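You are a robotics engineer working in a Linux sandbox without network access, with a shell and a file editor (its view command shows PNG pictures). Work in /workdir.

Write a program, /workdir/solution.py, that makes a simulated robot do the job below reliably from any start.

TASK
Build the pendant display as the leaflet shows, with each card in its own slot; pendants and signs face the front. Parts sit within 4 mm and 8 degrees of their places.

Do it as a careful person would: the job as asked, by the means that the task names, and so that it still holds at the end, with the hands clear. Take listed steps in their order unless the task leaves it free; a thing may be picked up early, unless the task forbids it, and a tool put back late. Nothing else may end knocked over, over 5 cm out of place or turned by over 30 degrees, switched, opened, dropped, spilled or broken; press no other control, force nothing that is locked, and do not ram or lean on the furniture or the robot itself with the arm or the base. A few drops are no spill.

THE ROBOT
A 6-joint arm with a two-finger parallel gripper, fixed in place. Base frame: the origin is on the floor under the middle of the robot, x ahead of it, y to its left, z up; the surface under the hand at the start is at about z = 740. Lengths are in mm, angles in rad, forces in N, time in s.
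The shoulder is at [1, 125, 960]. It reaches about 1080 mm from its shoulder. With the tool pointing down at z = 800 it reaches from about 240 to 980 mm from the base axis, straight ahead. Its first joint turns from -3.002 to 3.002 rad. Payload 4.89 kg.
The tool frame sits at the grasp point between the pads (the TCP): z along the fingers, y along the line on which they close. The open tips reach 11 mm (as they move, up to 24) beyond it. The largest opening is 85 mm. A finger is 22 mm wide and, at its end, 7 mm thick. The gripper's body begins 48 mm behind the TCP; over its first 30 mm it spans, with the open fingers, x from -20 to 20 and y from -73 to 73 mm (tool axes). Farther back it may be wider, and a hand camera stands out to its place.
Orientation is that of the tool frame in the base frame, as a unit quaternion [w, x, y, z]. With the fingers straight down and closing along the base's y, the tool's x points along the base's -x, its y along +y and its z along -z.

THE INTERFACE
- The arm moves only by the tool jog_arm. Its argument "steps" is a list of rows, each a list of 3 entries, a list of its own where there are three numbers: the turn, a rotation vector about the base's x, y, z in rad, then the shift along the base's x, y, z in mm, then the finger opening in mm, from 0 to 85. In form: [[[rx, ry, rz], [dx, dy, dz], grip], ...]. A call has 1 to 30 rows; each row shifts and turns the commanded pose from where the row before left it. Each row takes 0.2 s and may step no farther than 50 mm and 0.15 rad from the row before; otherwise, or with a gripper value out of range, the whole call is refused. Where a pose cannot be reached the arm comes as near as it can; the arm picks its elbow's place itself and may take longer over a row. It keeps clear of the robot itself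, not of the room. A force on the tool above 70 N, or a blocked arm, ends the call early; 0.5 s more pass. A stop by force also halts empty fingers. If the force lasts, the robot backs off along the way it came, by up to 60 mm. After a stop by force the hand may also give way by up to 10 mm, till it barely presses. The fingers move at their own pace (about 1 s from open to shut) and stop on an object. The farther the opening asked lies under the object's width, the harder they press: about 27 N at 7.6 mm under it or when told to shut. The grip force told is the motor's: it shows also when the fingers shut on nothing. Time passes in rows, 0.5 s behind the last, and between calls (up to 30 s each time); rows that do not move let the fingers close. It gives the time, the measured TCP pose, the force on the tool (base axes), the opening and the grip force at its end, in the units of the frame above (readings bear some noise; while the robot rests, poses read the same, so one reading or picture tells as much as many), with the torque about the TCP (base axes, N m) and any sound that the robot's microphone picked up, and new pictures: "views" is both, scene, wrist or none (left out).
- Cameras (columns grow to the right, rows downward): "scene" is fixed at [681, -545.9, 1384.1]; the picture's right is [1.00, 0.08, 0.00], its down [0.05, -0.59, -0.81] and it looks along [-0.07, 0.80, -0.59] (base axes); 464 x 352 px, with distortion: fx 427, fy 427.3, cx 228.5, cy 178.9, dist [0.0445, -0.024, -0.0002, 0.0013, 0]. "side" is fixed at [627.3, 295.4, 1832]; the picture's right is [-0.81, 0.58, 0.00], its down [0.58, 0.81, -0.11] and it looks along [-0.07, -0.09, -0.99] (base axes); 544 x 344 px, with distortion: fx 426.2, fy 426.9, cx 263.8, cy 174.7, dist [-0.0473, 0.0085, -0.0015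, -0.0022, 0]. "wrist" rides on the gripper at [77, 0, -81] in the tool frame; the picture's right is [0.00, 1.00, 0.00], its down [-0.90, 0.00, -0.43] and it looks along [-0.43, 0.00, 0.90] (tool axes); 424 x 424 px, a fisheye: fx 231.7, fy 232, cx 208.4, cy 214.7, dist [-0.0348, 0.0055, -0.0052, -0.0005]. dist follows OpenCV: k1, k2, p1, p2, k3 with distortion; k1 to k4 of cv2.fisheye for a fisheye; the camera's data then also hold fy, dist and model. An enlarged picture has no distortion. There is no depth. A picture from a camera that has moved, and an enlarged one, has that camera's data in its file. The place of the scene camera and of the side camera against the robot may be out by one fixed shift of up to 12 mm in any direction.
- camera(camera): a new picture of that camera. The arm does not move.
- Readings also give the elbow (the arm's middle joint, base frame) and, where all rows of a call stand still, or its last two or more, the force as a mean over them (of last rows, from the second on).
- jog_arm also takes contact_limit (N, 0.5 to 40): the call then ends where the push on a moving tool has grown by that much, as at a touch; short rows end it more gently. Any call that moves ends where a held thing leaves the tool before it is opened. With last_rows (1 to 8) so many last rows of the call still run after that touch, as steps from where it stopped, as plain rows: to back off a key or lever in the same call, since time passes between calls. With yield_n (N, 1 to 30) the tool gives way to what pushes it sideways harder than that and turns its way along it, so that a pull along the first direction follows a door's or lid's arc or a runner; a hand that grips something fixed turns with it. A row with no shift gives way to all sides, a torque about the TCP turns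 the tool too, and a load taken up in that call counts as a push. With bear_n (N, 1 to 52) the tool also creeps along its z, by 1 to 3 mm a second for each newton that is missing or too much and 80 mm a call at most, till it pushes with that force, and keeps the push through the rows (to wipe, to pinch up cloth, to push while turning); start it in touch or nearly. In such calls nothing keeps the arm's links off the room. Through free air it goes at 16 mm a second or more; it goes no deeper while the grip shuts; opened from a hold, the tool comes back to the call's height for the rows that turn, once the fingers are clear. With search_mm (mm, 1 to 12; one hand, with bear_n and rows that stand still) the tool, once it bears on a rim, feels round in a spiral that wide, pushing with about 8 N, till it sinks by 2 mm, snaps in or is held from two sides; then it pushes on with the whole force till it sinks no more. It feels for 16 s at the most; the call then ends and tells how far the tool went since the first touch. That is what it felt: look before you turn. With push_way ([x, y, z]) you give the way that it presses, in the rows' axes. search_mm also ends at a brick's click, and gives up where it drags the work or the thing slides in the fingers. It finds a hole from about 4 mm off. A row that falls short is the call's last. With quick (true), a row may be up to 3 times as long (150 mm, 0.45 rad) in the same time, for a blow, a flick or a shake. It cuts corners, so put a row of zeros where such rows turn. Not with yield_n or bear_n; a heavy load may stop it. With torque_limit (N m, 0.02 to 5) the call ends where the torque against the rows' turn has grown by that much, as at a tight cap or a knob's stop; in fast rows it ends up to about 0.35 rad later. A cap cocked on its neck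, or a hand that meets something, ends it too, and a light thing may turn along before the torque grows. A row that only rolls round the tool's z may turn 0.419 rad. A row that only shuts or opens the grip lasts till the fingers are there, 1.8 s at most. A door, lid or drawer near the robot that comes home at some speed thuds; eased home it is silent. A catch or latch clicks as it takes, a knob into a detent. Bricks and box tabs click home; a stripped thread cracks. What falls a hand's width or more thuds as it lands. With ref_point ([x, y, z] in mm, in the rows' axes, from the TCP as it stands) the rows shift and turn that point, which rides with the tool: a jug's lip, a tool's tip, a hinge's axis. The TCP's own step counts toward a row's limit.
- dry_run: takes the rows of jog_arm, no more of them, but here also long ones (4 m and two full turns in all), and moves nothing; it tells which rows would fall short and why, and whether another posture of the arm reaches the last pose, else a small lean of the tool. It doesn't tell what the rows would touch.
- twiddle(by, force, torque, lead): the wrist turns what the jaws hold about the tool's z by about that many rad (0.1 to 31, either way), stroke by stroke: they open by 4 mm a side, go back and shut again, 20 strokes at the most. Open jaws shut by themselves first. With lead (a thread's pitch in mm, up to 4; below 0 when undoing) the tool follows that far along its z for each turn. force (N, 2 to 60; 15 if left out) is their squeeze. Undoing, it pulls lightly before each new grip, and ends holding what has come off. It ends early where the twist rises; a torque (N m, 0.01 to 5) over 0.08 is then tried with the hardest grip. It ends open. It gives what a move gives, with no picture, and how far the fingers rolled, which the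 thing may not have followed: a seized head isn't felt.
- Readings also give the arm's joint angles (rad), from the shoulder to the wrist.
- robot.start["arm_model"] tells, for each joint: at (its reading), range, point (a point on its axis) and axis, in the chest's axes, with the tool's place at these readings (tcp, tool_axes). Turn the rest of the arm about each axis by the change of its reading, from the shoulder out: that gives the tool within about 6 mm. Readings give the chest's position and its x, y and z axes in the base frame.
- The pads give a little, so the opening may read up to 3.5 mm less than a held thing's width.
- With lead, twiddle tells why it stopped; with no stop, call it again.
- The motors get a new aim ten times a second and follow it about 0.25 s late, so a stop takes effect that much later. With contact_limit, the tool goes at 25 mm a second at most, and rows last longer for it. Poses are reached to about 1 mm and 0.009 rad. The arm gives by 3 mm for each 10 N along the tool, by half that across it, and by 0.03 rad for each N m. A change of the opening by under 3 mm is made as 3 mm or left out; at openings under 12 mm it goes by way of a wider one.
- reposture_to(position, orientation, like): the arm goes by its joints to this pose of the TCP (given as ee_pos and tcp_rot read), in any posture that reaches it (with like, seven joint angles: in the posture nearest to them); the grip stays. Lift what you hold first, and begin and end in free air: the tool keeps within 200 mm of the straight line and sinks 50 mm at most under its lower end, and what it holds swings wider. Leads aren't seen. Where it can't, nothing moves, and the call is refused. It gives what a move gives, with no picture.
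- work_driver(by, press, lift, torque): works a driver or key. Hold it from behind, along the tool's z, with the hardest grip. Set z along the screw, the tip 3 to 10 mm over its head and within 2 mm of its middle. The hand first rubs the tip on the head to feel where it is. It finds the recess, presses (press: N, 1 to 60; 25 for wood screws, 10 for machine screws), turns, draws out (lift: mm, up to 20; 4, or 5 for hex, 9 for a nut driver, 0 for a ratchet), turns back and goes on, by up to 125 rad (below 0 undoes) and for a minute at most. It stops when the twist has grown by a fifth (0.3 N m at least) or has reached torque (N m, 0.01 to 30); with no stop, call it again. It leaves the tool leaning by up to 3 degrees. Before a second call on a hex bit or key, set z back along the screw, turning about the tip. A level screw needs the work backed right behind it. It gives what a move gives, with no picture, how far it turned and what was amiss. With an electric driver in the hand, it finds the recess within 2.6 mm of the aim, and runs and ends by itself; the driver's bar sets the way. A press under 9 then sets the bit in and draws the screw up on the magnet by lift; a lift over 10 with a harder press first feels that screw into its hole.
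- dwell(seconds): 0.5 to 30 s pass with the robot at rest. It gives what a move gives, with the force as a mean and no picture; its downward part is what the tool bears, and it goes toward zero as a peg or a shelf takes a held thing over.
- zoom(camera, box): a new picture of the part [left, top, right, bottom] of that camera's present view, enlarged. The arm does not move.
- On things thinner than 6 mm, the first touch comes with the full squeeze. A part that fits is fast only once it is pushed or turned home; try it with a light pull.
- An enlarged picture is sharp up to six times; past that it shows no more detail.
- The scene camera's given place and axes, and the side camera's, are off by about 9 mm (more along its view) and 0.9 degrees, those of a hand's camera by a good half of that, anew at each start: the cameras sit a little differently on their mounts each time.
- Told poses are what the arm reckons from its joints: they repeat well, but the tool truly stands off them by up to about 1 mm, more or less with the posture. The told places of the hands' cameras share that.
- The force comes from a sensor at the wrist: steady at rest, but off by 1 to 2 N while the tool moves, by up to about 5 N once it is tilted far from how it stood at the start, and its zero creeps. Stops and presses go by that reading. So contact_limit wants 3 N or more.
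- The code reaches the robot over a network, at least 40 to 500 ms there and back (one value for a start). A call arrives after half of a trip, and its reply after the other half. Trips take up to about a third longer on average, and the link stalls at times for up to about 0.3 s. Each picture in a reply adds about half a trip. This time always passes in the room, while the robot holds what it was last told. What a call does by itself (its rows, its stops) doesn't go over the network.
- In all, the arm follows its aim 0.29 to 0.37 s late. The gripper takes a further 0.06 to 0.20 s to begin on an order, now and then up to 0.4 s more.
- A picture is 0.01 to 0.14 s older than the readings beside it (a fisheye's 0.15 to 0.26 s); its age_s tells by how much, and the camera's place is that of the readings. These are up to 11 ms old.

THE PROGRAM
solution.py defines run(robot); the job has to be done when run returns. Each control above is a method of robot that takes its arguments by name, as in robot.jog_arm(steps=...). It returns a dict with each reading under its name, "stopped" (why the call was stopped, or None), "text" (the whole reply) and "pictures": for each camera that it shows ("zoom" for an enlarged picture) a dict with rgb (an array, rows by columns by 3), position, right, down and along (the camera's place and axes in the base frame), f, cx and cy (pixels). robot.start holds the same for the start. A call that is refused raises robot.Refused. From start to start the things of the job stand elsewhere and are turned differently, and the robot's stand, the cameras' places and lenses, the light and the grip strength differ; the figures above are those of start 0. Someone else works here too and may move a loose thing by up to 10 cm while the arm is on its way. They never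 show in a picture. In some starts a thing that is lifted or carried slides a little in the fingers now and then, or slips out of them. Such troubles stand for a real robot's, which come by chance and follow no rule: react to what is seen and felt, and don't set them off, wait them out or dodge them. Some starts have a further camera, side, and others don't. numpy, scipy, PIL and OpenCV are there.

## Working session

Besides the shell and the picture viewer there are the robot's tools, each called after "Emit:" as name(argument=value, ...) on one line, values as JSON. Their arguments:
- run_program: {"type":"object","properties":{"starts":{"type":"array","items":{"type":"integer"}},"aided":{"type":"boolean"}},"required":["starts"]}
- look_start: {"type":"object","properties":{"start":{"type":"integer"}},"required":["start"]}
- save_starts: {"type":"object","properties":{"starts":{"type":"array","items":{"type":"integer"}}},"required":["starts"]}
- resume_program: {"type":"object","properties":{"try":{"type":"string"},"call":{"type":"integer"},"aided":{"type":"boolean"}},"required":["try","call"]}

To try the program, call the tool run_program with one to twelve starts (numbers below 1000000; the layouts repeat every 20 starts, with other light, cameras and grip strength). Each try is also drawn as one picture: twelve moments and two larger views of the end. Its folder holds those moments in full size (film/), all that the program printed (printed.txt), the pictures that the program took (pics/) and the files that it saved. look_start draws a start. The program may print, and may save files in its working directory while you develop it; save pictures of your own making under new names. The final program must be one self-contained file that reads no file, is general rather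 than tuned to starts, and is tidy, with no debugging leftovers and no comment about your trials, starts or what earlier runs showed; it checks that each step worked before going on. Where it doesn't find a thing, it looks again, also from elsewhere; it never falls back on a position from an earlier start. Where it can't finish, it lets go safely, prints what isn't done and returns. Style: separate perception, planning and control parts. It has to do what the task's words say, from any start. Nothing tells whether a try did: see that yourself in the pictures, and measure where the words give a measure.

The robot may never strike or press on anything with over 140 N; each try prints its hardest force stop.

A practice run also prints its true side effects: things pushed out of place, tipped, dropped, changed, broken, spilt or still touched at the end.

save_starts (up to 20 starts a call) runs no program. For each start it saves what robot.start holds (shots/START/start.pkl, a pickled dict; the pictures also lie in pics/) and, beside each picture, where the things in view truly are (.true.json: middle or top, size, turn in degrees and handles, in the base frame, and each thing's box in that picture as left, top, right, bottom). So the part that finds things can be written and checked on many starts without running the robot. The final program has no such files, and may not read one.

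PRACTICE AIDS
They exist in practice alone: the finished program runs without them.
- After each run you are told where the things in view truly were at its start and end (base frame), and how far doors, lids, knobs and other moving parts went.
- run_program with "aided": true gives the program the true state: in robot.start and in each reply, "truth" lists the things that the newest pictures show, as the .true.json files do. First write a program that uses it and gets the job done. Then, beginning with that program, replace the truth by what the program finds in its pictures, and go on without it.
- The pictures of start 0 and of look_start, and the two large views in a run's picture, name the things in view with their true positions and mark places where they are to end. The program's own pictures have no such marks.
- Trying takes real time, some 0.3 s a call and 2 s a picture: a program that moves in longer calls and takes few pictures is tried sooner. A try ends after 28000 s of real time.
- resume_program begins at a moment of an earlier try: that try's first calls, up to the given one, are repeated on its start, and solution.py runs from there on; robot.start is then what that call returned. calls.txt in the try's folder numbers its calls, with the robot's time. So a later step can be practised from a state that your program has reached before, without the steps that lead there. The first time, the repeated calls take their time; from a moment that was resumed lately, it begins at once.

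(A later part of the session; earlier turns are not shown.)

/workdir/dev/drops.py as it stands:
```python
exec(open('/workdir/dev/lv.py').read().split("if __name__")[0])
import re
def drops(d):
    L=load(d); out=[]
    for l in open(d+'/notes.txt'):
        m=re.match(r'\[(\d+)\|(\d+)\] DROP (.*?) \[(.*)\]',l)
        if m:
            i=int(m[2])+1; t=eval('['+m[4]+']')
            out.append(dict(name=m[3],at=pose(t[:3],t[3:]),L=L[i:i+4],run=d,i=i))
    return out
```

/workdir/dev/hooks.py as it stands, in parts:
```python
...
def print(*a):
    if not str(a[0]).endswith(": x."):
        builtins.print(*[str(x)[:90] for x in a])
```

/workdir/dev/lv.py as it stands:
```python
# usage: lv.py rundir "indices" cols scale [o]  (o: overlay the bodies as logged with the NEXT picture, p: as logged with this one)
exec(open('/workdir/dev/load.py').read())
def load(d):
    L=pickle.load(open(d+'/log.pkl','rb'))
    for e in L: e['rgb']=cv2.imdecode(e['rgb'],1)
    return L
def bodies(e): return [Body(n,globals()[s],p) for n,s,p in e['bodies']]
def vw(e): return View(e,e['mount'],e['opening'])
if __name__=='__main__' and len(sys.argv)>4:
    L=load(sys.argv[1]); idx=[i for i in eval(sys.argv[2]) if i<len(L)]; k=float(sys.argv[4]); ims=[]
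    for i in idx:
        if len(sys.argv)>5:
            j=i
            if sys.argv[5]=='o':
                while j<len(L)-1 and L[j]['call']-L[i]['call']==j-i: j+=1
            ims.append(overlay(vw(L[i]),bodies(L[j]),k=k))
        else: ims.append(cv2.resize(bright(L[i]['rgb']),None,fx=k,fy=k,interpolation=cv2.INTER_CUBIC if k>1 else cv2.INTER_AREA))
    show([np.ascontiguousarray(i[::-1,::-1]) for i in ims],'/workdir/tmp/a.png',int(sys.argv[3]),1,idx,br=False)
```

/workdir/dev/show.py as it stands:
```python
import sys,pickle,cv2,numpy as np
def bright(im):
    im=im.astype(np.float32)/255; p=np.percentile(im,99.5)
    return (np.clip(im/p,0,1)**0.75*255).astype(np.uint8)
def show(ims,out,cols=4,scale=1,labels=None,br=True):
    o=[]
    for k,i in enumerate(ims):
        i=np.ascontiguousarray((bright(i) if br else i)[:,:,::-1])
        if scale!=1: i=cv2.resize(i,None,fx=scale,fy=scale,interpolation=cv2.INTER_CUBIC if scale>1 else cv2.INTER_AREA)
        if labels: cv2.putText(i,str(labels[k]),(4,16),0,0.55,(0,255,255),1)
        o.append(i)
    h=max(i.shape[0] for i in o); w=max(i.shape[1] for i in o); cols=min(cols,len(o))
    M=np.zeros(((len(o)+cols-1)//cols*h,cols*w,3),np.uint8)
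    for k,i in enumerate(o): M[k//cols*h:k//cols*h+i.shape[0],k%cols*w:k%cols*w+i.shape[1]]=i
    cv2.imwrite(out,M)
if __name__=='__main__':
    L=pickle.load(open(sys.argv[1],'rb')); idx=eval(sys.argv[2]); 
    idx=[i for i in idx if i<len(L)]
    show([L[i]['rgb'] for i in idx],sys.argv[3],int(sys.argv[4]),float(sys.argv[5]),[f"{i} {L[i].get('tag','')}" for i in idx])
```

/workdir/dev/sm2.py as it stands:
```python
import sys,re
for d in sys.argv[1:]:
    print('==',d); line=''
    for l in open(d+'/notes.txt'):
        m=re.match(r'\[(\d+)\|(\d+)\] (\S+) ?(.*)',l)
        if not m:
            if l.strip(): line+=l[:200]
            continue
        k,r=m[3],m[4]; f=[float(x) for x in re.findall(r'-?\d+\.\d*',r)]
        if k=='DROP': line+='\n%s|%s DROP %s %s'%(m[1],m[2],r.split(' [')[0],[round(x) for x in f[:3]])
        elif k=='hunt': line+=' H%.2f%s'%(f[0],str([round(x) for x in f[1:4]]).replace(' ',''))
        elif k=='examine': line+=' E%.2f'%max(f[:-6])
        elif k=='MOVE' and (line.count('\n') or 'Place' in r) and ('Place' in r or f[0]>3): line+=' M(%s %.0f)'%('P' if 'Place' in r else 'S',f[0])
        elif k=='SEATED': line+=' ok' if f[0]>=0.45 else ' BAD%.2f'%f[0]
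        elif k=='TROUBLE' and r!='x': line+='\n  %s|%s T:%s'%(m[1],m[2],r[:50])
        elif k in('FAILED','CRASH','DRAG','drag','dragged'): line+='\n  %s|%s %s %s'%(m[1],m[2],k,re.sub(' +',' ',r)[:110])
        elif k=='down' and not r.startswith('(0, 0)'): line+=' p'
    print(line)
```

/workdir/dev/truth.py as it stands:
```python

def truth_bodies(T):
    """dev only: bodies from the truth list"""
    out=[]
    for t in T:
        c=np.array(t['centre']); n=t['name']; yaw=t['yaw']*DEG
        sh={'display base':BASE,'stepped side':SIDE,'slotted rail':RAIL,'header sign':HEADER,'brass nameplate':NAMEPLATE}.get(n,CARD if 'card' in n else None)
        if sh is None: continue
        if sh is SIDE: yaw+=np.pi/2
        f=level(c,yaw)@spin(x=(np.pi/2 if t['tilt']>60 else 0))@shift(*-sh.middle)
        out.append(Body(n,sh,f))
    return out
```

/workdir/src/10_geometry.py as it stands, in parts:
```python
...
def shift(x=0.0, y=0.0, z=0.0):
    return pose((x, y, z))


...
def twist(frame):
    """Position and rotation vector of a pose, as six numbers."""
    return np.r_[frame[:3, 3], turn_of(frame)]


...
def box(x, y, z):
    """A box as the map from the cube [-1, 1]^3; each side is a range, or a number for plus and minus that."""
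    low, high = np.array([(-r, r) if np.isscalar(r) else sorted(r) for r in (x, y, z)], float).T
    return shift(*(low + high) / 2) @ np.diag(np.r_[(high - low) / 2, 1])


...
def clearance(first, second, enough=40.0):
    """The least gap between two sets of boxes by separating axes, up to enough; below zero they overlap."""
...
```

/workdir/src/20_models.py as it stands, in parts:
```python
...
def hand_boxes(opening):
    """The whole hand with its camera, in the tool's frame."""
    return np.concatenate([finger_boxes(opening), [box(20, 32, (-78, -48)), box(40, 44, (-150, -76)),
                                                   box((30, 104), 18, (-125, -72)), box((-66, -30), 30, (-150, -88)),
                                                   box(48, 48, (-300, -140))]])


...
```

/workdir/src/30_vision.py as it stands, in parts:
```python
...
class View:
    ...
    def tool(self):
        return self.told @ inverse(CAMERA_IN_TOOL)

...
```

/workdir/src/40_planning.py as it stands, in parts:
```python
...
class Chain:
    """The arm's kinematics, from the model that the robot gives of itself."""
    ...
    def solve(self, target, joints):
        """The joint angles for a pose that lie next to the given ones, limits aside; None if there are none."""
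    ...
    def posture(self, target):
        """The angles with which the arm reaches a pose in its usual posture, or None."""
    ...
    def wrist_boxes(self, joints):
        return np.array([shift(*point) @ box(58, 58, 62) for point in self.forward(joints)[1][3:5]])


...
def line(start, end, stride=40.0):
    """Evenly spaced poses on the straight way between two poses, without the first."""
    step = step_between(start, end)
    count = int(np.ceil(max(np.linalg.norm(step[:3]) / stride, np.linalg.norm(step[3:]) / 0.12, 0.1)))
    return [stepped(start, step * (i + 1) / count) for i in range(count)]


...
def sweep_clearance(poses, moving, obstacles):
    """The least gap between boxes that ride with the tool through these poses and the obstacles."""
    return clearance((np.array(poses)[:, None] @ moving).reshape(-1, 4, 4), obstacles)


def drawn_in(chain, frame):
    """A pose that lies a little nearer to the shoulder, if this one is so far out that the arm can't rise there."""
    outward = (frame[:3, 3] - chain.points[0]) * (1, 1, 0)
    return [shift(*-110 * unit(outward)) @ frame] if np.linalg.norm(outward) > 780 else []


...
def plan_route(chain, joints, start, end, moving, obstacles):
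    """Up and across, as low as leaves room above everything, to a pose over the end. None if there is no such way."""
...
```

```bash
cd /workdir; cat src/37_hunting.py; cat dev/load.py; python3 dev/sm2.py runs/015_start2 runs/015_start15 | cut -c1-400
```

```text
# ======================================================================
# Perception: finding a part that has fallen, whichever way it lies
# ======================================================================

PART_TINTS = {"side": [MATERIALS["dark"], (0.8, -1.6, -1.0)], "rail": [MATERIALS["cream"]],
              "header": [MATERIALS["red"], MATERIALS["paper"]],
              "nameplate": [BRASS, (0.5, -1.2, 0.6), (0.4, -0.3, -1.4)],
              "black": [(0.2, 0.2, -1.5)], "teal": [CARD_TINTS["teal"]], "white": [(0.35, -0.04, 0.6), (0.35, -0.1, -0.2)]}


def strange_clues(view, part, scene):
    """Per pixel, what the known things don't explain: the edges, and how much the colour is the part's."""
    def likeness(seen):
        misses = (seen[..., None, :] - np.array(PART_TINTS[part.name.split()[0]])) / (0.28, 0.6, 0.6)
        return np.exp(-0.5 * (misses ** 2).sum(-1)).max(-1)

    seen, labels = tints(view.smooth, view.table_colour), np.zeros(view.free.shape, np.uint8)
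    scene = sorted(scene, key=lambda body: body.corners[:, 2].max() * (body.shape is not LEAFLET))
    for number, body in enumerate(scene):
        view.paint(labels, inverse(view.camera) @ body.boxes, number + 1)
    expected = np.zeros((len(scene) + 1, 3))
    for number in np.unique(labels[view.free & (labels > 0)]):
        expected[number] = np.median(seen[view.free & (labels == number)], 0)
    change = seen - expected[labels]
    change[..., 2] *= np.where(change[..., 2] < 0, 0.4, 1.0)
    known = np.maximum(np.exp(-0.5 * ((change / (0.15, 0.3, 0.22)) ** 2).sum(-1)), likeness(expected)[labels])
    if part.shape is SIDE:
        known[np.array([False] + [body.shape in (BASE, SIDE) for body in scene])[labels]] = 1
    explained = cv2.morphologyEx(labels, cv2.MORPH_GRADIENT, np.ones((3, 3), np.uint8))
    for body in scene:
        radius = max(2, round(2.6 * view.focal[0] / np.linalg.norm(view.camera[:3, 3] - body.middle)))
        for pixel in view.project(apply(body.pose, Trace(view, body, scene).points)):
            cv2.circle(explained, np.rint(pixel).astype(int).tolist(), radius, 1, -1)
    own = likeness(seen)
    weight = np.array([1] + [0.3 if body.shape is LEAFLET else 1 for body in scene])[labels] * view.free * (explained == 0)
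    edge_weight = weight * (0.3 + 0.7 * cv2.dilate(np.float32(own), np.ones((5, 5), np.uint8)))
    colour = np.float32(own * (1 - known) * weight)
    colour = np.maximum(colour - cv2.GaussianBlur(colour, (0, 0), 30), 0) - 0.3 * (1 - own) * weight
    return np.float32(view.edges * edge_weight[..., None]), np.float32(colour)


def settle(views, part, scene):
    """Fits a part that may lie any way, and gives its support."""
    if part.shape.half[0] > 100:
        search(views, part, scene, np.array([26, 0, 0, 0, 0, 0]), 1.3)
    refine(views, {part: (2, 2, 2, 0.05, 0.05, 0.05)}, scene, blurs=(2.5, 1.5, 1.0, 0.7, 0.5, 0.35))
    return support(views, part, scene)


class Room:
    """How far each spot near a place is from the known things; inside them, that is below zero."""

    CELL = 4.0

    def __init__(self, bodies, place, reach, table):
        boxes = boxes_of(bodies)
        self.origin = np.array([place[0] - reach, place[1] - reach, table - 5 * self.CELL])
        self.size = np.ceil(np.array([2 * reach, 2 * reach, 240]) / self.CELL).astype(int)
        grid = np.float32(np.moveaxis(np.indices(self.size), 0, -1) * self.CELL + self.origin)
        self.gaps = np.minimum(grid[..., 2] - table, 20)
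        for solid, corners in zip(boxes, corners_of(boxes)):
            near = tuple(map(slice, self.cells(corners.min(0) - 20), self.cells(corners.max(0) + 20) + 1))
            half = np.linalg.norm(solid[:3, :3], axis=0)
            gaps = ((np.abs(apply(inverse(solid), grid[near])) - 1) * half).max(-1)
            self.gaps[near] = np.minimum(self.gaps[near], gaps)
        for body, depth in itertools.product(bodies, np.arange(0, SOCKET, 3)):
            slots = apply(body.pose, body.shape.points[body.shape.depths > 0] - depth * UP)
            self.gaps[tuple(self.cells(slots).T)] = 0

    def cells(self, points):
        return np.clip(np.rint((points - self.origin) / self.CELL), 0, self.size - 1).astype(int)

    def gaps_at(self, points):
        return self.gaps[tuple(np.moveaxis(self.cells(points), -1, 0))]

    def oddness(self, points):
        """How far each set of points is from resting on something: sunk into it, or afloat."""
        gaps = self.gaps_at(points)
        return 0.3 * np.maximum(-gaps - 2, 0).mean(1) + 0.02 * np.maximum(gaps.min(1) - 6, 0)


class Hunt:
    """A search by many guesses, each of which climbs towards what the pictures show."""

    def __init__(self, views, part, scene, table, spread):
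        self.views, self.part, self.scene, self.table, self.spread = views, part, scene, table, spread
        shape = part.shape
        self.clues = [strange_clues(view, part, scene) for view in views]
        self.room = Room(scene, part.middle, 2.5 * spread + 150, table)
        self.random = np.random.default_rng(len(views))
        self.half = shape.half
        inner = self.random.uniform(np.maximum(shape.low, -120), np.minimum(shape.high, 120), (400, 3))
        inside = np.any([(np.abs(apply(inverse(b), inner)) < 1).all(1) for b in shape.boxes], 0)
        order = self.random.permutation(np.flatnonzero((shape.depths == 0) & (shape.radii == 0)))
        self.inner, self.rims = inner[inside] - shape.middle, shape.points[order] - shape.middle
        self.tangents = shape.tangents[order]

    def rate(self, turns, middles, count, cell):
        """How well each guess fits, going by that many points on its edges and in its body."""
        points = np.r_[self.inner[:count], self.rims[:count], self.rims[:count] + self.tangents[:count]]
        faces = self.half.prod() / self.half
        clues = []
        for view, images in zip(self.views, self.clues):
            scale = view.focal[0] / np.linalg.norm(view.camera[:3, 3] - middles.mean(0))
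            clues.append([cv2.GaussianBlur(image, (0, 0), max(0.5 * cell * scale, 0.5)) for image in images])
        scores = []
        for first in range(0, len(turns), 10000):
            axes, places = turns[first:first + 10000], middles[first:first + 10000]
            placed, score = points @ axes.transpose(0, 2, 1) + places[:, None], 0
            for view, (edges, colour) in zip(self.views, clues):
                inner, rims, ahead = np.split(view.lens(np.float32(apply(inverse(view.camera), placed))), 3, 1)
                area = np.abs(np.einsum("ni,nij->nj", unit(places - view.camera[:3, 3]), axes)) @ faces / faces.max()
                score += view.sample(inner, colour).mean(1) * np.sqrt(area)
                score -= (view.sample(rims, edges) * doubled(unit(ahead - rims))).sum(2).mean(1) * (1.5 + cell / 3)
            astray = ((places - self.part.middle)[:, :2] ** 2).sum(1) / self.spread ** 2
            scores.append(score / len(self.views) - self.room.oddness(placed[:, :2 * count]) - 0.05 * astray)
        return np.concatenate(scores)

    def likely_spots(self, count):
        """Spots near where the part was last, mostly those that show its colour from all sides."""
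        places = self.random.normal(self.part.middle, 1.6 * self.spread, (600, 500, 3))
        places[..., 2] = self.table + self.random.exponential(50, places.shape[:2])
        colour = np.mean([view.sample(view.project(places), clue[1]) for view, clue in zip(self.views, self.clues)], 0)
        weights = ((np.maximum(colour, 0) + 0.03) ** 3 * (self.room.gaps_at(places) > -3)).ravel().astype(float)
        return self.random.choice(places.reshape(-1, 3), count, p=weights / weights.sum())

    def guesses(self, count):
        """Poses in which the part may have come to rest."""
        def mostly(usual, chance, other):
            return np.where(self.random.random(count) < chance, usual, other)

        anyhow = self.random.uniform(-np.pi, np.pi, (3, count))
        quarters = self.random.integers(4, size=(2, count)) * np.pi / 2
        tumbled = mostly(quarters[0] * (self.part.shape in (SIDE, CARD)), 0.6, anyhow[1] / 2)
        angles = [mostly(self.random.normal(heading(self.part.pose), 0.4, count), 0.5, anyhow[0]),
                  mostly(mostly(0, 0.5, self.random.normal(0, 0.2, count)), 0.75, tumbled),
                  mostly(quarters[1], 0.65, anyhow[2])]
        turns = Rotation.from_euler("ZYX", np.transpose(angles)).as_matrix()
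        middles = self.likely_spots(count) - np.einsum("nij,nj->ni", turns, self.random.choice(self.inner, count))
        middles[::3] = self.random.normal(self.part.middle, self.spread, middles[::3].shape)
        lowest = (turns[:, 2] @ (self.part.shape.corners - self.part.shape.middle).T).min(1)
        middles[:, 2] = self.table - lowest + mostly(mostly(0, 0.5, BOARD), 0.75, self.random.uniform(0, 110, count))
        return turns, middles

    def climb(self, turns, middles, cell, tries=30):
        """Replaces each guess by the best of some near it. Gives the new guesses and their scores."""
        levers = np.hypot(np.roll(self.half, 1), np.roll(self.half, 2))
        moves = self.random.normal(0, cell, (len(turns), tries, 6)) / np.r_[0.7, 0.7, 0.7, 0.7 * levers]
        moves *= self.random.random(moves.shape) < 0.4
        moves[:, 0] = 0
        places = (middles[:, None] + moves[..., :3] @ turns.transpose(0, 2, 1)).reshape(-1, 3)
        axes = np.repeat(turns, tries, 0) @ Rotation.from_rotvec(moves[..., 3:].reshape(-1, 3)).as_matrix()
        scores = self.rate(axes, places, 48, cell).reshape(-1, tries)
        best = scores.argmax(1) + np.arange(len(turns)) * tries
        return axes[best], places[best], scores.max(1)

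    def varied(self, turns, middles, scores, count):
        """The best guesses, of which no two lie in nearly the same place."""
        order = np.argsort(-scores)
        cells = np.c_[np.floor(middles / 20), np.rint(1.5 * turns).reshape(-1, 9)]
        firsts = np.unique(cells[order], axis=0, return_index=True)[1]
        best = order[np.sort(firsts)[:count]]
        return turns[best], middles[best], scores[best]

    def run(self, hints=()):
        """The likeliest poses of the part, the best first; hints are poses that are weighed as well."""
        turns, middles = self.guesses(300000)
        for count, keep in ((8, 25000), (40, 400)):
            turns, middles, scores = self.varied(turns, middles, self.rate(turns, middles, count, 8), keep)
        for cell, keep in ((8, 300), (6, 200), (5, 150), (4, 100), (3, 80), (2, 60), (1.5, 40), (1, 24)):
            for _ in range(3):
                turns, middles, scores = self.climb(turns, middles, cell)
            turns, middles, scores = self.varied(turns, middles, scores, keep)
        frames = [pose(middle, turn_of(turn)) @ shift(*-self.part.shape.middle) for turn, middle in zip(turns, middles)]
        fits = []
        for score, frame in zip(list(scores) + [scores[0]] * len(hints), frames + list(hints)):
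            guess = self.part.at(frame)
            fits.append((score + 1.5 * settle(self.views, guess, self.scene), guess))
        note("hunt", [(round(s, 2), g.middle.round().tolist()) for s, g in sorted(fits, key=lambda fit: -fit[0])[:3]])  # dev
        return [guess for _, guess in sorted(fits, key=lambda fit: -fit[0])]
import glob,pickle,sys
sys.path.insert(0,'/workdir/dev')
for _f in sorted(glob.glob('/workdir/src/*.py')): exec(compile(open(_f).read(),_f,'exec'))
from show import show, bright
np.set_printoptions(precision=3,suppress=True,linewidth=170)
def overlay(view,bodies,scene=(),k=2,match=True):
    im=cv2.resize(bright(view.rgb),None,fx=k,fy=k,interpolation=cv2.INTER_CUBIC)
    for b in bodies:
        t=Trace(view,b,list(scene)+list(bodies))
        if not len(t.points): continue
        t.linearise(); t.match(0.3)
        for p,o,s,sp in zip(t.pixels,t.offsets,t.strength,t.spread):
            ok=abs(o)<sp and s>0.3
            cv2.circle(im,tuple(int(round(((c+0.5)*k-0.5)*16)) for c in p),18,(0,255,0) if ok else (255,0,255),-1,cv2.LINE_AA,4)
    return im
def rect(view,T,ax,ay,org,xr,yr,res,grid=10):
    xs=np.arange(xr[0],xr[1],res); ys=np.arange(yr[1],yr[0],-res)
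    P=np.array(org)+xs[None,:,None]*np.array(ax)+ys[:,None,None]*np.array(ay)
    uv=view.project(apply(T,P)).astype(np.float32)
    im=cv2.remap(bright(view.rgb),uv[...,0],uv[...,1],cv2.INTER_CUBIC)
    if grid:
        for x in range(int(np.ceil(xr[0]/grid))*grid,int(xr[1]),grid):
            c=min(int(round((x-xr[0])/res)),len(xs)-1); im[::4,c]=(0,0,255); cv2.putText(im,str(x),(c+2,10),0,0.35,(0,0,255),1)
        for y in range(int(np.ceil(yr[0]/grid))*grid,int(yr[1]),grid):
            c=min(int(round((yr[1]-y)/res)),len(ys)-1); im[c,::4]=(0,0,255); cv2.putText(im,str(y),(2,c-2),0,0.35,(0,0,255),1)
    return im
exec(open('/workdir/dev/truth.py').read())
import time,json
def truth(k):
    T=[]
    for f in glob.glob('/workdir/shots/%s/pics/*.true.json'%(int(k)%20)):
        j=json.load(open(f)); j=j if isinstance(j,list) else j.get('things',j)
        T+=[t for t in j if t['centre'] not in [u['centre'] for u in T]]
    return truth_bodies(T)
== runs/015_start2
 ok ok ok ok ok
155|63 DROP black ring card [779, 169, 902] H1.17[791,160,791] E0.87
  174|73 FAILED black ring card there is no room to grip the black ring card
186|75 DROP black diamond card [787, -7, 848] H1.69[792,-33,773] E0.73 M(P 13) E0.84 ok
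259|99 DROP black round card [733, 44, 903] H2.15[733,27,757] E0.74 M(P 5) E0.86 M(P 20) E0.72
  335|124 T:the black round card is not between the fingers E0.45 H1.55[935,13,778] E0.70
  362|136 T:the black round card is not where it was E0.73 ok
399|145 DROP black bar card [819, 28, 903] H1.89[829,11,771] E0.75 M(P 14) E0.64 p p p ok
  476|169 T:the teal bar card is not where it was E0.30 H1.65[785,-32,776] E0.85
  506|183 T:the teal bar card is not where it was E0.81
523|187 DROP teal bar card [752, 181, 903] H1.64[756,153,867] E0.85 ok M(S 6)
570|204 DROP teal ring card [767, 104, 902] H2.06[780,78,754] E0.87 M(P 8) E0.76 M(P 20) E0.64 M(S 6)
  643|228 T:the teal ring card is not where it was E0.64 M(S 6)
  653|231 T:the fingers met something at the teal ring card E0.62 M(S 8)
  662|234 T:the teal ring card is not where it was E0.64 M(S 8)
  673|238 T:the teal ring card is not where it was E0.63 M(S 12)
  682|241 T:the teal ring card is not where it was E0.64 M(S 12)
  693|245 T:the teal ring card is not where it was E0.59 M(S 14)
  702|248 T:the teal ring card is not where it was E0.64 M(S 14)
  713|252 T:the teal ring card is not where it was E0.59 M(S 18)
  722|255 T:the teal ring card is not where it was E0.63 M(S 18)
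  733|259 T:the teal ring card is not where it was E0.52 H1.48[995,-65,778] E0.66 M(S 20)
  757|270 T:the teal ring card is not where it was E0.56 M(S 20)
  768|274 T:the teal ring card is not where it was E0.63 M(S 24)
  777|277 T:the teal ring card is not where it was E0.64
  783|279 FAILED teal ring card the teal ring card does not get into its seat
  785|279 T:there is no free way for the arm E0.00
  787|279 FAILED teal diamond card the teal diamond card can't be found
  789|279 T:there is no free way for the arm E0.00
  791|279 FAILED teal round card the teal round card can't be found
  793|279 T:there is no free way for the arm E0.00
  795|279 FAILED white round card the white round card can't be found
  797|279 T:there is no free way for the arm E0.00
  799|279 FAILED white bar card the white bar card can't be found
  801|279 T:there is no free way for the arm E0.00
  803|279 FAILED white ring card the white ring card can't be found
  805|279 T:there is no free way for the arm E0.00
  807|279 FAILED white diamond card the white diamond card can't be found
  809|279 T:there is no free way for the arm E0.00
  811|279 FAILED header the header can't be found
  813|279 T:there is no free way for the arm E0.00
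  815|279 FAILED nameplate the nameplate can't be found BAD0.00 E0.00
== runs/015_start15
 E0.87 ok ok E0.33 H1.74[738,95,818] E0.83 ok ok ok M(P 18) E0.93 ok
245|101 DROP black ring card [610, 245, 900] H1.82[625,167,815] E0.86 M(P 2)
  276|113 T:the part slipped out of the fingers H2.95[412,379,760] E0.89 M(P 2) E0.86 M(P 20) E0.89
  346|137 T:the fingers met something at the black ring card E0.63 p p p p p p p p p p p p ok
409|146 DROP black diamond card [692, 108, 901] H1.80[726,74,813] E0.87 M(P 3) E0.86 M(P 20) E0.66
  487|171 T:the fingers met something at the black diamond car E0.90
  499|174 T:the fingers met something at the black diamond car E0.65 p p ok
541|183 DROP black round card [721, 137, 901] H1.20[770,85,788] E0.87 p p ok
598|202 DROP black bar card [780, 81, 901] H1.05[832,30,779] E0.57
  617|212 DRAG black bar card -8.884691201960202 [830.374 23.178 824.811 -1.227 2.892 0. ] [55.611 57.51 0. ]
  622|212 drag [-1.3 0.2 2.2] [ 1.777 -1.337 0.459 0.004 0.002 -0.002]
  623|212 dragged [-0.7 -0.7 -0.2] [-78.834 -1.983 1.759 0.004 0.002 -0.002] E0.32 H2.49[851,45,757] E0.79
  647|224 DRAG black bar card -6.181926226000689 [851.482 44.841 782.618 -2.229 2.214 0. ] [-54.999 -0.37 0. ]
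  652|224 drag [-0.5 -0.2 2. ] [-0.05 -0.475 -1.752 0.005 -0.003 0.002]
  653|224 dragged [ 0.6 -0.4 2.5] [-0.317 54.225 -1.152 0.005 -0.003 0.002] E0.36
  660|226 FAILED black bar card the black bar card can't be found
  662|226 T:there is no free way for the arm E0.00
  664|226 FAILED teal bar card the teal bar card can't be found
  666|226 T:there is no free way for the arm E0.00
  668|226 FAILED teal ring card the teal ring card can't be found
  670|226 T:there is no free way for the arm E0.00
  672|226 FAILED teal diamond card the teal diamond card can't be found
  674|226 T:there is no free way for the arm E0.00
  676|226 FAILED teal round card the teal round card can't be found
  678|226 T:there is no free way for the arm E0.00
  680|226 FAILED white round card the white round card can't be found
  682|226 T:there is no free way for the arm E0.00
  684|226 FAILED white bar card the white bar card can't be found
  686|226 T:there is no free way for the arm E0.00
  688|226 FAILED white ring card the white ring card can't be found
  690|226 T:there is no free way for the arm E0.00
  692|226 FAILED white diamond card the white diamond card can't be found
  694|226 T:there is no free way for the arm E0.00
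  696|226 FAILED header the header can't be found
  698|226 T:there is no free way for the arm E0.00
  700|226 FAILED nameplate the nameplate can't be found BAD0.00 E0.00
```

```bash
cd /workdir; grep -n "^\[65[0-9]\|^\[660" runs/015_start15/notes.txt | cut -c1-200; sed -n '650,664p' runs/015_start15/calls.txt | cut -c1-260; cat > tmp/t50.py <<'E'
exec(open('/workdir/dev/lv.py').read().split("if __name__")[0])
for d,i in (('runs/015_start15',226),('runs/015_start2',279)):
    L=load(d); e=L[i]; v=vw(e)
    print(d,len(L),twist(v.tool), e['opening'])
    st=pickle.load(open('shots/%s/start.pkl'%d.split('start')[1],'rb'))
    ch=Chain(st); print(ch.range.T); 
    print(ch.posture(v.tool), ch.solve(v.tool,ch.zero))
    B=bodies(e)
    for b in B:
        c=clearance(v.tool@hand_boxes(e['opening']),b.boxes)
        if c<39: print(b.name,c,b.middle)
E
python3 tmp/t50.py
```

```text
461:[651|224] STOP stopped in row 13: the force on the tool changed by as muc [-0.5 -0.4  0.1]
462:[652|224] drag [-0.5 -0.2  2. ] [-0.05  -0.475 -1.752  0.005 -0.003  0.002]
463:[653|224] dragged [ 0.6 -0.4  2.5] [-0.317 54.225 -1.152  0.005 -0.003  0.002]
464:[660|226] examine black bar card [(0.36)] [-1.461  0.156 -1.656  0.009  0.012  0.007]
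465:[660|226] FAILED black bar card the black bar card can't be found
650 1611.9 s jog_arm
651 1615.0 s jog_arm
652 1616.1 s jog_arm
653 1620.8 s jog_arm
654 1623.0 s jog_arm
655 1629.8 s jog_arm
656 1630.7 s jog_arm
657 1630.8 s zoom
658 1637.6 s jog_arm
659 1639.8 s jog_arm
660 1639.8 s zoom
661 1671.4 s jog_arm
662 1672.9 s jog_arm
663 1674.7 s jog_arm
664 1675.6 s jog_arm
runs/015_start15 227 [837.948  26.145 911.47   -2.894   0.634   0.684] 0.0
[[-2.967 -1.658  0.035 -1.152 -2.967 -3.054]
 [ 2.967  1.955  2.862  4.765  2.967  3.054]]
[-0.176  1.136  0.352  1.037  1.455 -2.913] [-0.176  1.13   0.365  1.044  1.455 -2.913]
runs/015_start2 280 [969.587 -58.298 988.841   0.094   2.955  -0.004] 25.6
[[-2.967 -1.658  0.035 -1.152 -2.967 -3.054]
 [ 2.967  1.955  2.862  4.765  2.967  3.054]]
[-0.22   1.041  0.443  1.667  1.539 -0.154] [-0.22   1.041  0.443  1.667  1.539 -0.154]
```

```bash
cd /workdir; grep -n "^\[78[0-9]" runs/015_start2/notes.txt | cut -c1-200; sed -n '778,788p' runs/015_start2/calls.txt | cut -c1-260; cat tmp/t31.py | head -40; cat > tmp/t50.py <<'E'
exec(open('/workdir/dev/lv.py').read().split("if __name__")[0])
for d,i in (('runs/015_start15',226),('runs/015_start2',279)):
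    L=load(d); e=L[i]; v=vw(e)
    st=pickle.load(open('shots/%s/start.pkl'%d.split('start')[1],'rb'))
    ch=Chain(st)
    B=bodies(e); obs=np.concatenate([box(3000,3000,(640,765))[None]]+[b.boxes for b in B])
    q=ch.posture(v.tool)
    for t in (v.tool, v.tool@shift(z=-60)):
      q=ch.solve(t,q)
      print(q, ch.points[0])
      if q is None: continue
      for f in drawn_in(ch,t):
        r=plan_route(ch,q,t,f,hand_boxes(e['opening']),obs); print(twist(f), r and len(r), sweep_clearance(line(t,f,15),hand_boxes(e['opening']),obs), clearance(ch.wrist_boxes(q),obs))
E
python3 tmp/t50.py
```

```text
551:[783|279] examine teal ring card [(0.64)] [-7.035  5.29   0.528  0.184  0.005 -0.003]
552:[783|279] orient 0.016 0.01 [-0.  -0.1 -1. ]
553:[783|279] orient 0.0 -0.03 [ 0.   0.1 -1. ]
554:[783|279] orient -0.007 -0.01 [ 0.  -0.1  1. ]
555:[783|279] orient 0.0 0.03 [-0.   0.1  1. ]
556:[783|279] FAILED teal ring card the teal ring card does not get into its seat
557:[785|279] MOVE teal diamond card teal diamond card 0.1 Seat [30.  5. 58.  0.  0.  0.] [-0.     0.    74.124  0.     3.142  0.   ]
558:[785|279] TROUBLE there is no free way for the arm
559:[787|279] examine teal diamond card [0.0] [0. 0. 0. 0. 0. 0.]
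560:[787|279] FAILED teal diamond card the teal diamond card can't be found
561:[789|279] MOVE teal round card teal round card 0.1 Seat [90.  5. 58.  0.  0.  0.] [-0.     0.    74.124  0.     3.142  0.   ]
562:[789|279] TROUBLE there is no free way for the arm
778 2180.8 s jog_arm
779 2183.4 s jog_arm
780 2196.1 s jog_arm
781 2196.3 s zoom
782 2200.8 s jog_arm
783 2201.0 s zoom
784 2203.1 s jog_arm
785 2205.8 s jog_arm
786 2207.6 s jog_arm
787 2210.1 s jog_arm
788 2241.7 s jog_arm
exec(open('/workdir/dev/drops.py').read())
def note(*a): pass
for sh in (SIDE,RAIL,HEADER,NAMEPLATE,CARD):
    t=time.time(); print(len(grips_of(sh)),round(time.time()-t,1),end='; ')
def world_of(e):
    w=World(); B=bodies(e)
    for b in B:
        if b.name in('base','tray','rack','leaflet'): getattr(w,b.name).pose=b.pose
        else: w.parts.append(b)
    w.table=w.base.pose[2,3]; return w
def show_move(m,t):
    if not m: print('   None %.1fs'%(time.time()-t)); return
    lean=lambda f:round(np.arccos(-(f@m.grip.tool)[2,2])/DEG)
    print('   %.1fs'%(time.time()-t),round(m.cost,1),type(m.place).__name__,m.place.board.name,twist(m.place.frame).round(1),m.place.depth,'w',m.grip.width,'at',m.grip.tool[:3,3].round(),'lean',lean(m.start),lean(m.place.handover))
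if __name__=='__main__':
  print()
  L=load('runs/011_start11'); chain=Chain(pickle.load(open('shots/11/start.pkl','rb'))); w=world_of(L[13])
  spot=level((w.base.middle+w.rack.middle)/2*[1,1,0]+[-150,-60,w.table],0.7)
  for i,seat in enumerate(w.seats):
    part=[p for p in w.loose if p.name==seat.kind][0]; home=part.pose
    t=time.time(); m=plan_move(chain,w,[p for p in w.loose if p.name==seat.kind],seat,collections.Counter())
    if i not in (0,2,5,17,18): m.part.pose=seat.pose; seat.part=m.part; continue
    print(seat.name); show_move(m,t)
    for turn in [spin(x=np.pi/2)]+[spin(x=np.pi)]*(i==2)+[spin(y=np.pi/2)]*(i==0):
        part.pose=spot@stood(part.shape,turn); print('  lying',turn_of(turn).round(1))
        for _ in range(4):
            t=time.time(); m=plan_move(chain,w,[part],seat,collections.Counter()); show_move(m,t)
            if not m or m.place is seat: break
            part.pose=m.place.pose
    part.pose=seat.pose; seat.part=part
[-0.176  1.136  0.352  1.037  1.455 -2.913] [ 60.   -0.1 959.8]
None [ 60.   -0.1 959.8]
[-0.22   1.041  0.443  1.667  1.539 -0.154] [ 60.1   0.1 960.1]
[859.813 -51.25  988.841   0.094   2.955  -0.004] 5 40.0 40.0
[-0.223  1.034  0.304  1.52   1.538 -0.156] [ 60.1   0.1 960.1]
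[ 848.802  -50.729 1047.82     0.094    2.955   -0.004] 5 40.0 40.0
```

```bash
cd /workdir; ls runs/015_start2 runs/013_start10; tail -5 runs/015_start2/printed.txt; grep -n "^\[\(29[0-9]\|3[0-6][0-9]\)|" runs/015_start2/notes.txt | cut -c1-220
```

```text
runs/013_start10:
calls.txt
film
film.png
log.pkl
notes.txt
pics
printed.txt
solution.py

runs/015_start2:
calls.txt
film
film.png
log.pkl
notes.txt
pics
printed.txt
solution.py
FAILED header the header can't be found
nameplate: there is no free way for the arm.
FAILED nameplate the nameplate can't be found
Stopped: the black diamond card can't be found.
Not in place: black diamond card.
204:[290|112] tray 0.91 [ 0.246  0.513 -0.01  -0.     0.     0.003]
205:[290|112] held 0.81 [-1.388 -0.12   0.003  0.008  0.024  0.004]
206:[290|112] miss 2.68 [  1.342 143.851  -2.389  -0.029  -0.009   0.006]
207:[293|113] tray 0.86 [-0.    -0.39   0.041 -0.     0.     0.002]
208:[293|113] held 0.72 [-0.482 -0.106  0.073  0.008  0.001  0.005]
209:[293|113] miss 1.89 [ 0.12   0.97   1.612  0.024 -0.011  0.002]
210:[295|113] STOP stopped in row 7: the force on the tool changed by as much [ 0.3 -1.1  1.9]
211:[295|113] down (0, 0) True [ 0.22   4.67   1.613  0.024 -0.011  0.002] 3.9 [ 0.3 -1.1  1.9]
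212:[303|115] examine black round card [(0.86)] [ 0.32   2.076  1.584  0.006 -0.01  -0.009]
213:[303|115] orient -0.095 0.01 [-0. -1.  0.]
214:[303|115] orient 0.0 -0.03 [0. 1. 0.]
215:[303|115] orient -0.092 -0.01 [ 0. -1. -0.]
216:[303|115] orient 0.0 0.03 [-0.  1. -0.]
217:[303|115] MOVE black round card black round card 20.2 Place [ 0.    94.     4.     0.     0.     3.142] [ 0.    23.051 63.473  1.76  -1.76   0.729]
218:[305|116] pick black round card [-0.223  0.006 -0.74  -0.004  0.002  0.002]
219:[307|117] pick black round card [-0.048  0.134 -0.182 -0.002 -0.001  0.002]
220:[310|117] grip 44.1 [-1.2 -2.4  7.6]
221:[314|118] rack 0.51 [-1.799  0.656 -0.536 -0.     0.    -0.009]
222:[314|118] held 0.85 [ 0.13   0.173 -0.301 -0.022 -0.001 -0.014]
223:[314|118] miss 2.87 [ -2.06    1.864 137.441   0.006   0.021   0.009]
224:[317|119] rack 0.74 [-0.056 -0.345 -0.571 -0.     0.     0.007]
225:[317|119] held 0.88 [-1.262  0.255  1.158 -0.003 -0.028 -0.006]
226:[317|119] miss 1.86 [-0.192  2.43  -0.226  0.029 -0.026  0.002]
227:[319|120] rack 0.62 [ 1.155 -0.094 -0.784 -0.     0.    -0.001]
228:[319|120] held 0.86 [-1.576  0.486  1.753 -0.012 -0.02  -0.013]
229:[319|120] miss 0.77 [ 0.911  0.189  0.044 -0.01   0.012  0.   ]
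230:[321|120] STOP stopped in row 21: the force on the tool changed by as muc [ 1.7 -0.3  1.5]
231:[321|120] down (0, 0) True [ 0.25   0.573  0.808 -0.008  0.011  0.001] 0.8 [ 1.7 -0.3  1.5]
232:[328|122] examine black round card [(0.72)] [-0.837  1.332  3.882  0.132  0.004  0.   ]
233:[328|122] orient -0.021 0.01 [-0.  -0.1 -1. ]
234:[328|122] orient 0.0 -0.03 [ 0.   0.1 -1. ]
235:[328|122] orient 0.004 -0.01 [ 0.  -0.1  1. ]
236:[328|122] orient 0.0 0.03 [-0.   0.1  1. ]
237:[328|122] MOVE black round card black round card 0.2 Seat [30. 41. 80.  0.  0.  0.] [-0.     0.    74.124  0.     3.142  0.   ]
238:[331|123] pick black round card [ 3.081 -3.396  0.04   0.011 -0.001 -0.147]
239:[333|124] pick black round card [-0.538 -0.071 -0.046 -0.014 -0.001 -0.052]
240:[335|124] grip 5.2 [ 0.  -3.2  0.4]
241:[335|124] TROUBLE the black round card is not between the fingers
242:[342|126] examine black round card [(0.45)] [-3.834  5.237  0.421  0.075  0.012  0.115]
243:[351|132] base 0.74 [ 0.054 -0.331  0.369 -0.    -0.     0.   ]
244:[351|132] rack 0.85 [-0.622  1.218  1.72  -0.     0.    -0.015]
245:[351|132] hunt [((1.55), [935.0, 13.0, 778.0]), ((1.53), [935.0, 13.0, 777.0]), ((1.46), [935.0, 13.0, 778.0])]
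246:[357|134] examine black round card [(0.7)] [ 0.197  0.52   0.936 -0.013  0.019 -0.01 ]
247:[357|134] orient 0.014 -0.01 [ 0. -0.  1.]
248:[357|134] orient 0.388 0.03 [-0.  0.  1.]
249:[357|134] orient -0.013 0.01 [-0. -0. -1.]
250:[357|134] orient 0.092 -0.03 [ 0.  0. -1.]
251:[357|134] MOVE black round card black round card 0.2 Seat [30. 41. 80.  0.  0.  0.] [ 0.    -0.    74.124 -3.142  0.     0.   ]
252:[360|135] pick black round card [-3.314 -0.902 -0.006 -0.008 -0.     0.059]
253:[362|136] TROUBLE the black round card is not where it was
254:[369|138] examine black round card [(0.73)] [ 3.29   0.633  0.03   0.054  0.004 -0.099]
255:[369|138] orient 0.002 0.01 [-0. -0. -1.]
256:[369|138] orient 0.197 -0.03 [ 0.  0. -1.]
257:[369|138] orient 0.033 -0.01 [ 0. -0.  1.]
258:[369|138] orient 0.283 0.03 [-0.  0.  1.]
259:[369|138] MOVE black round card black round card 2.3 Seat [30. 41. 80.  0.  0.  0.] [ 4.189  0.    75.667 -0.    -2.967 -0.   ]
```

```bash
cd /workdir; python3 dev/lv.py runs/015_start2 "[114,115,116,117,118,119,120,121,122,123,124,125]" 4 0.9 o; python3 -c "
from PIL import Image; print(Image.open('/workdir/tmp/a.png').size)"
```

```text
(1528, 1146)
```

View /workdir/tmp/a.png

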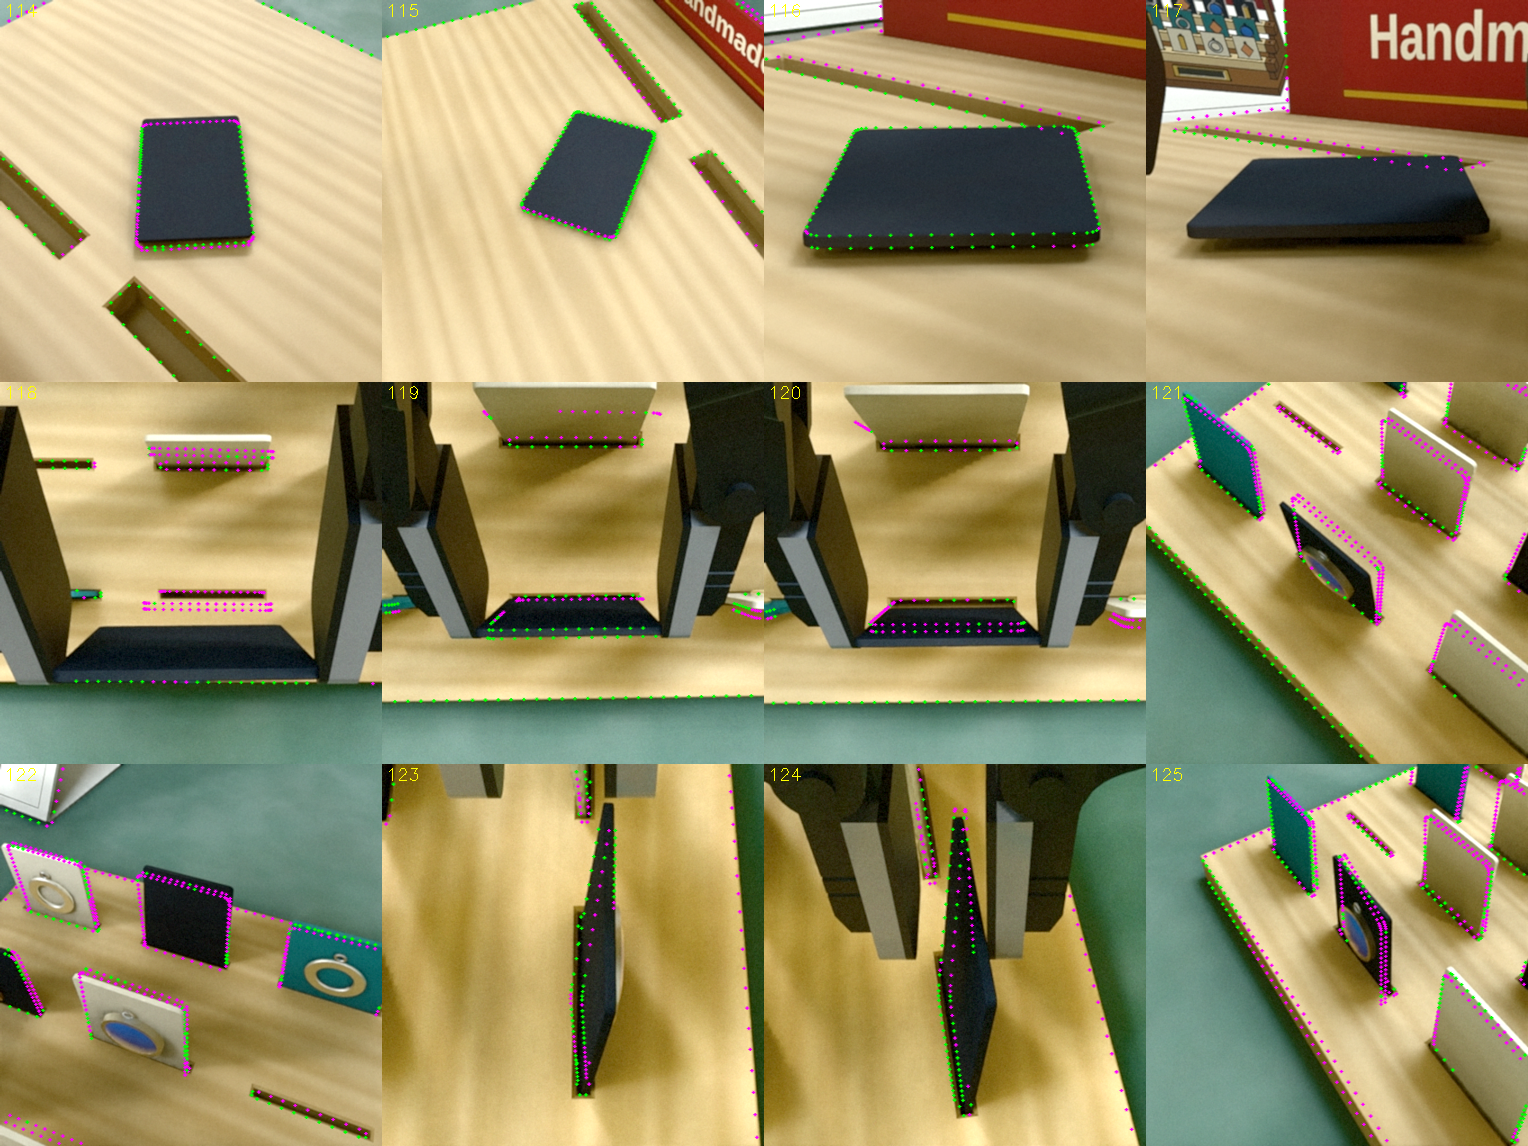

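```bash
cd /workdir; cat dev/truth.py; cat > tmp/t51.py <<'E'
exec(open('/workdir/dev/lv.py').read().split("if __name__")[0])
L=load(sys.argv[1]); 
for i in eval(sys.argv[2]):
    e=L[i]; T=e['truth']
    print(i,e['call'],[ {k:v for k,v in t.items() if k not in('box','size')} for t in T if any(w in t['name'] for w in sys.argv[3:])])
E
python3 tmp/t51.py runs/015_start2 "[116,118,119,120,121,122,123,124,125]" black rack| cut -c1-900
```

```text
def truth_bodies(T):
    """dev only: bodies from the truth list"""
    out=[]
    for t in T:
        c=np.array(t['centre']); n=t['name']; yaw=t['yaw']*DEG
        sh={'display base':BASE,'stepped side':SIDE,'slotted rail':RAIL,'header sign':HEADER,'brass nameplate':NAMEPLATE}.get(n,CARD if 'card' in n else None)
        if sh is None: continue
        if sh is SIDE: yaw+=np.pi/2
        f=level(c,yaw)@spin(x=(np.pi/2 if t['tilt']>60 else 0))@shift(*-sh.middle)
        out.append(Body(n,sh,f))
    return out
116 305 []
118 314 []
119 317 []
120 319 []
121 325 []
122 328 []
123 331 []
124 333 []
125 340 []
```

```bash
cd /workdir; grep -n "^\[\(3[1-9][0-9]\)|" runs/015_start15/notes.txt | grep -v "orient\|STOP" | cut -c1-190; python3 dev/lv.py runs/015_start15 "[129,130,131,132,133,134,135,136,137,138,139,140]" 4 0.9 p
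```

```text
201:[310|127] down (0, 0) True [-0.513  2.287  1.032 -0.006  0.003  0.001] 2.5 [ 0.1 -0.6  1.4]
202:[317|129] examine black ring card [(0.86)] [-0.554  1.496  1.018  0.001  0.002 -0.001]
207:[317|129] MOVE black ring card black ring card 20.1 Place [ 0.    94.     4.     0.     0.     3.142] [ 0.    23.051 63.473  1.76  -1.76   0.729]
208:[319|130] pick black ring card [-0.32   0.535  0.02  -0.001  0.001 -0.   ]
209:[321|131] pick black ring card [ 0.082  0.233  0.988  0.001 -0.    -0.001]
210:[324|131] grip 44.0 [-0.7 -3.3  7.4]
211:[328|132] rack 0.64 [-2.37   1.165 -0.467 -0.     0.     0.006]
212:[328|132] held 0.89 [-1.277  0.087  1.491 -0.005 -0.005 -0.003]
213:[328|132] miss 3.69 [ -4.174   1.363 137.413   0.006   0.005  -0.007]
214:[331|133] rack 0.72 [ 0.06  -0.505 -0.717 -0.     0.    -0.004]
215:[331|133] held 0.91 [-1.328  0.116  1.515 -0.005 -0.004 -0.003]
216:[331|133] miss 1.83 [-0.682 -1.856  1.294  0.     0.002  0.002]
217:[333|134] rack 0.73 [ 0.151  0.375 -0.087  0.     0.    -0.   ]
218:[333|134] held 0.91 [-1.318  0.136  1.465 -0.004 -0.003 -0.003]
219:[333|134] miss 0.37 [-0.129 -0.327  0.634 -0.001  0.001  0.003]
221:[335|134] down (0, 0) True [-0.05  -0.343  2.684 -0.003  0.002  0.003] 2.7 [ 0.5 -1.   0.4]
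222:[342|136] examine black ring card [(0.89)] [-0.445  1.175  4.23  -0.073  0.004  0.004]
227:[342|136] MOVE black ring card black ring card 0.3 Seat [-90.  41.  80.   0.   0.   0.] [-0.     0.    74.124  0.     3.142  0.   ]
228:[345|137] pick black ring card [ 5.479 -3.107 -0.005 -0.003 -0.    -0.003]
230:[346|137] TROUBLE the fingers met something at the black ring card
231:[354|139] examine black ring card [(0.63)] [-5.845  3.708 -5.018  0.018  0.026 -0.016]
236:[354|139] MOVE black ring card black ring card 0.5 Seat [-90.  41.  80.   0.   0.   0.] [ 0.    -0.    74.124 -3.142  0.     0.   ]
237:[357|140] pick black ring card [-7.723 -3.147  0.03  -0.042  0.    -0.002]
238:[359|141] pick black ring card [-0.533 -1.652  0.022 -0.033 -0.     0.017]
239:[361|141] grip 2.0 [-1.2 -2.8  0.2]
240:[365|142] base 0.8 [-0.223  0.523 -0.609  0.    -0.     0.   ]
241:[365|142] held 0.66 [0.003 0.437 0.    0.    0.    0.004]
242:[365|142] miss 0.25 [-0.173 -0.063 70.089  0.001 -0.001 -0.005]
243:[367|143] base 0.81 [-0.189 -0.133 -0.157 -0.    -0.    -0.001]
244:[367|143] held 0.58 [ 0.003  0.336 -0.     0.002  0.     0.004]
245:[367|143] miss 0.29 [-0.035  0.244  0.004  0.001 -0.     0.005]
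247:[369|143] down (0, 0) True [ 0.504 -0.347 17.304  0.001 -0.     0.005] 17.3 [ 0.1 -0.3  1.3]
249:[371|143] down (0, -4.5) True [ 0.176 -4.438 17.504  0.001 -0.     0.005] 17.5 [ 0.  -0.8  1.3]
251:[373|143] down (0, 0) True [-0.318  0.257 17.704  0.001 -0.     0.005] 17.7 [-0.5 -0.2  1. ]
253:[375|143] down (-1.5, 0) True [-1.043 -0.135 17.604  0.001 -0.     0.005] 17.6 [-0.3 -0.6  1. ]
255:[377|143] down (1.5, 0) True [ 1.795  0.019 17.304  0.001 -0.     0.005] 17.3 [-0.3 -0.5  1.3]
257:[379|143] down (0, 1.3) True [-0.112  1.663 17.504  0.001 -0.     0.005] 17.5 [-0.1 -0.7  0.8]
259:[381|143] down (0, -1.3) True [ 0.042 -1.175 17.504  0.001 -0.     0.005] 17.5 [ 0.  -0.3  1.2]
261:[383|143] down (-3, 0) True [-3.361  0.123 14.603  0.001  0.002  0.005] 14.6 [ 0.  -0.3 -0.3]
263:[385|143] down (3, 0) True [ 2.851 -0.101 17.504  0.001 -0.     0.005] 17.5 [ 0.1 -0.2  0.7]
265:[387|143] down (-1.5, 1.3) True [-1.89   1.33  16.503  0.001  0.002  0.005] 16.5 [-0.5 -0.2  1.4]
267:[389|143] down (1.5, -1.3) True [ 1.663 -1.32  17.704  0.001 -0.     0.005] 17.7 [-0.4 -0.2  0.8]
269:[391|143] down (1.5, 1.3) True [ 1.84   1.007 17.404  0.001 -0.     0.005] 17.4 [-0.2 -0.1  1.1]
271:[393|143] down (-1.5, -1.3) True [-1.939 -1.287 16.203  0.001  0.002  0.005] 16.2 [-0.7  0.2  1. ]
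273:[395|143] down (-4.5, 0) True [-4.145  0.149  3.404  0.001 -0.     0.005] 3.4 [-0.3  0.1  1.4]
274:[399|144] base 0.81 [ 0.327  0.219  0.181  0.    -0.     0.001]
275:[399|144] rival 0.69
276:[399|144] SEATED black ring card 0.76 [ 0.126 -0.504  0.375 -0.073 -0.003  0.003]
277:[399|144] MOVE black diamond card black diamond card 0.0 Seat [-30.  41.  80.   0.   0.   0.] [-0.     0.    74.124  0.     3.142  0.   ]
```

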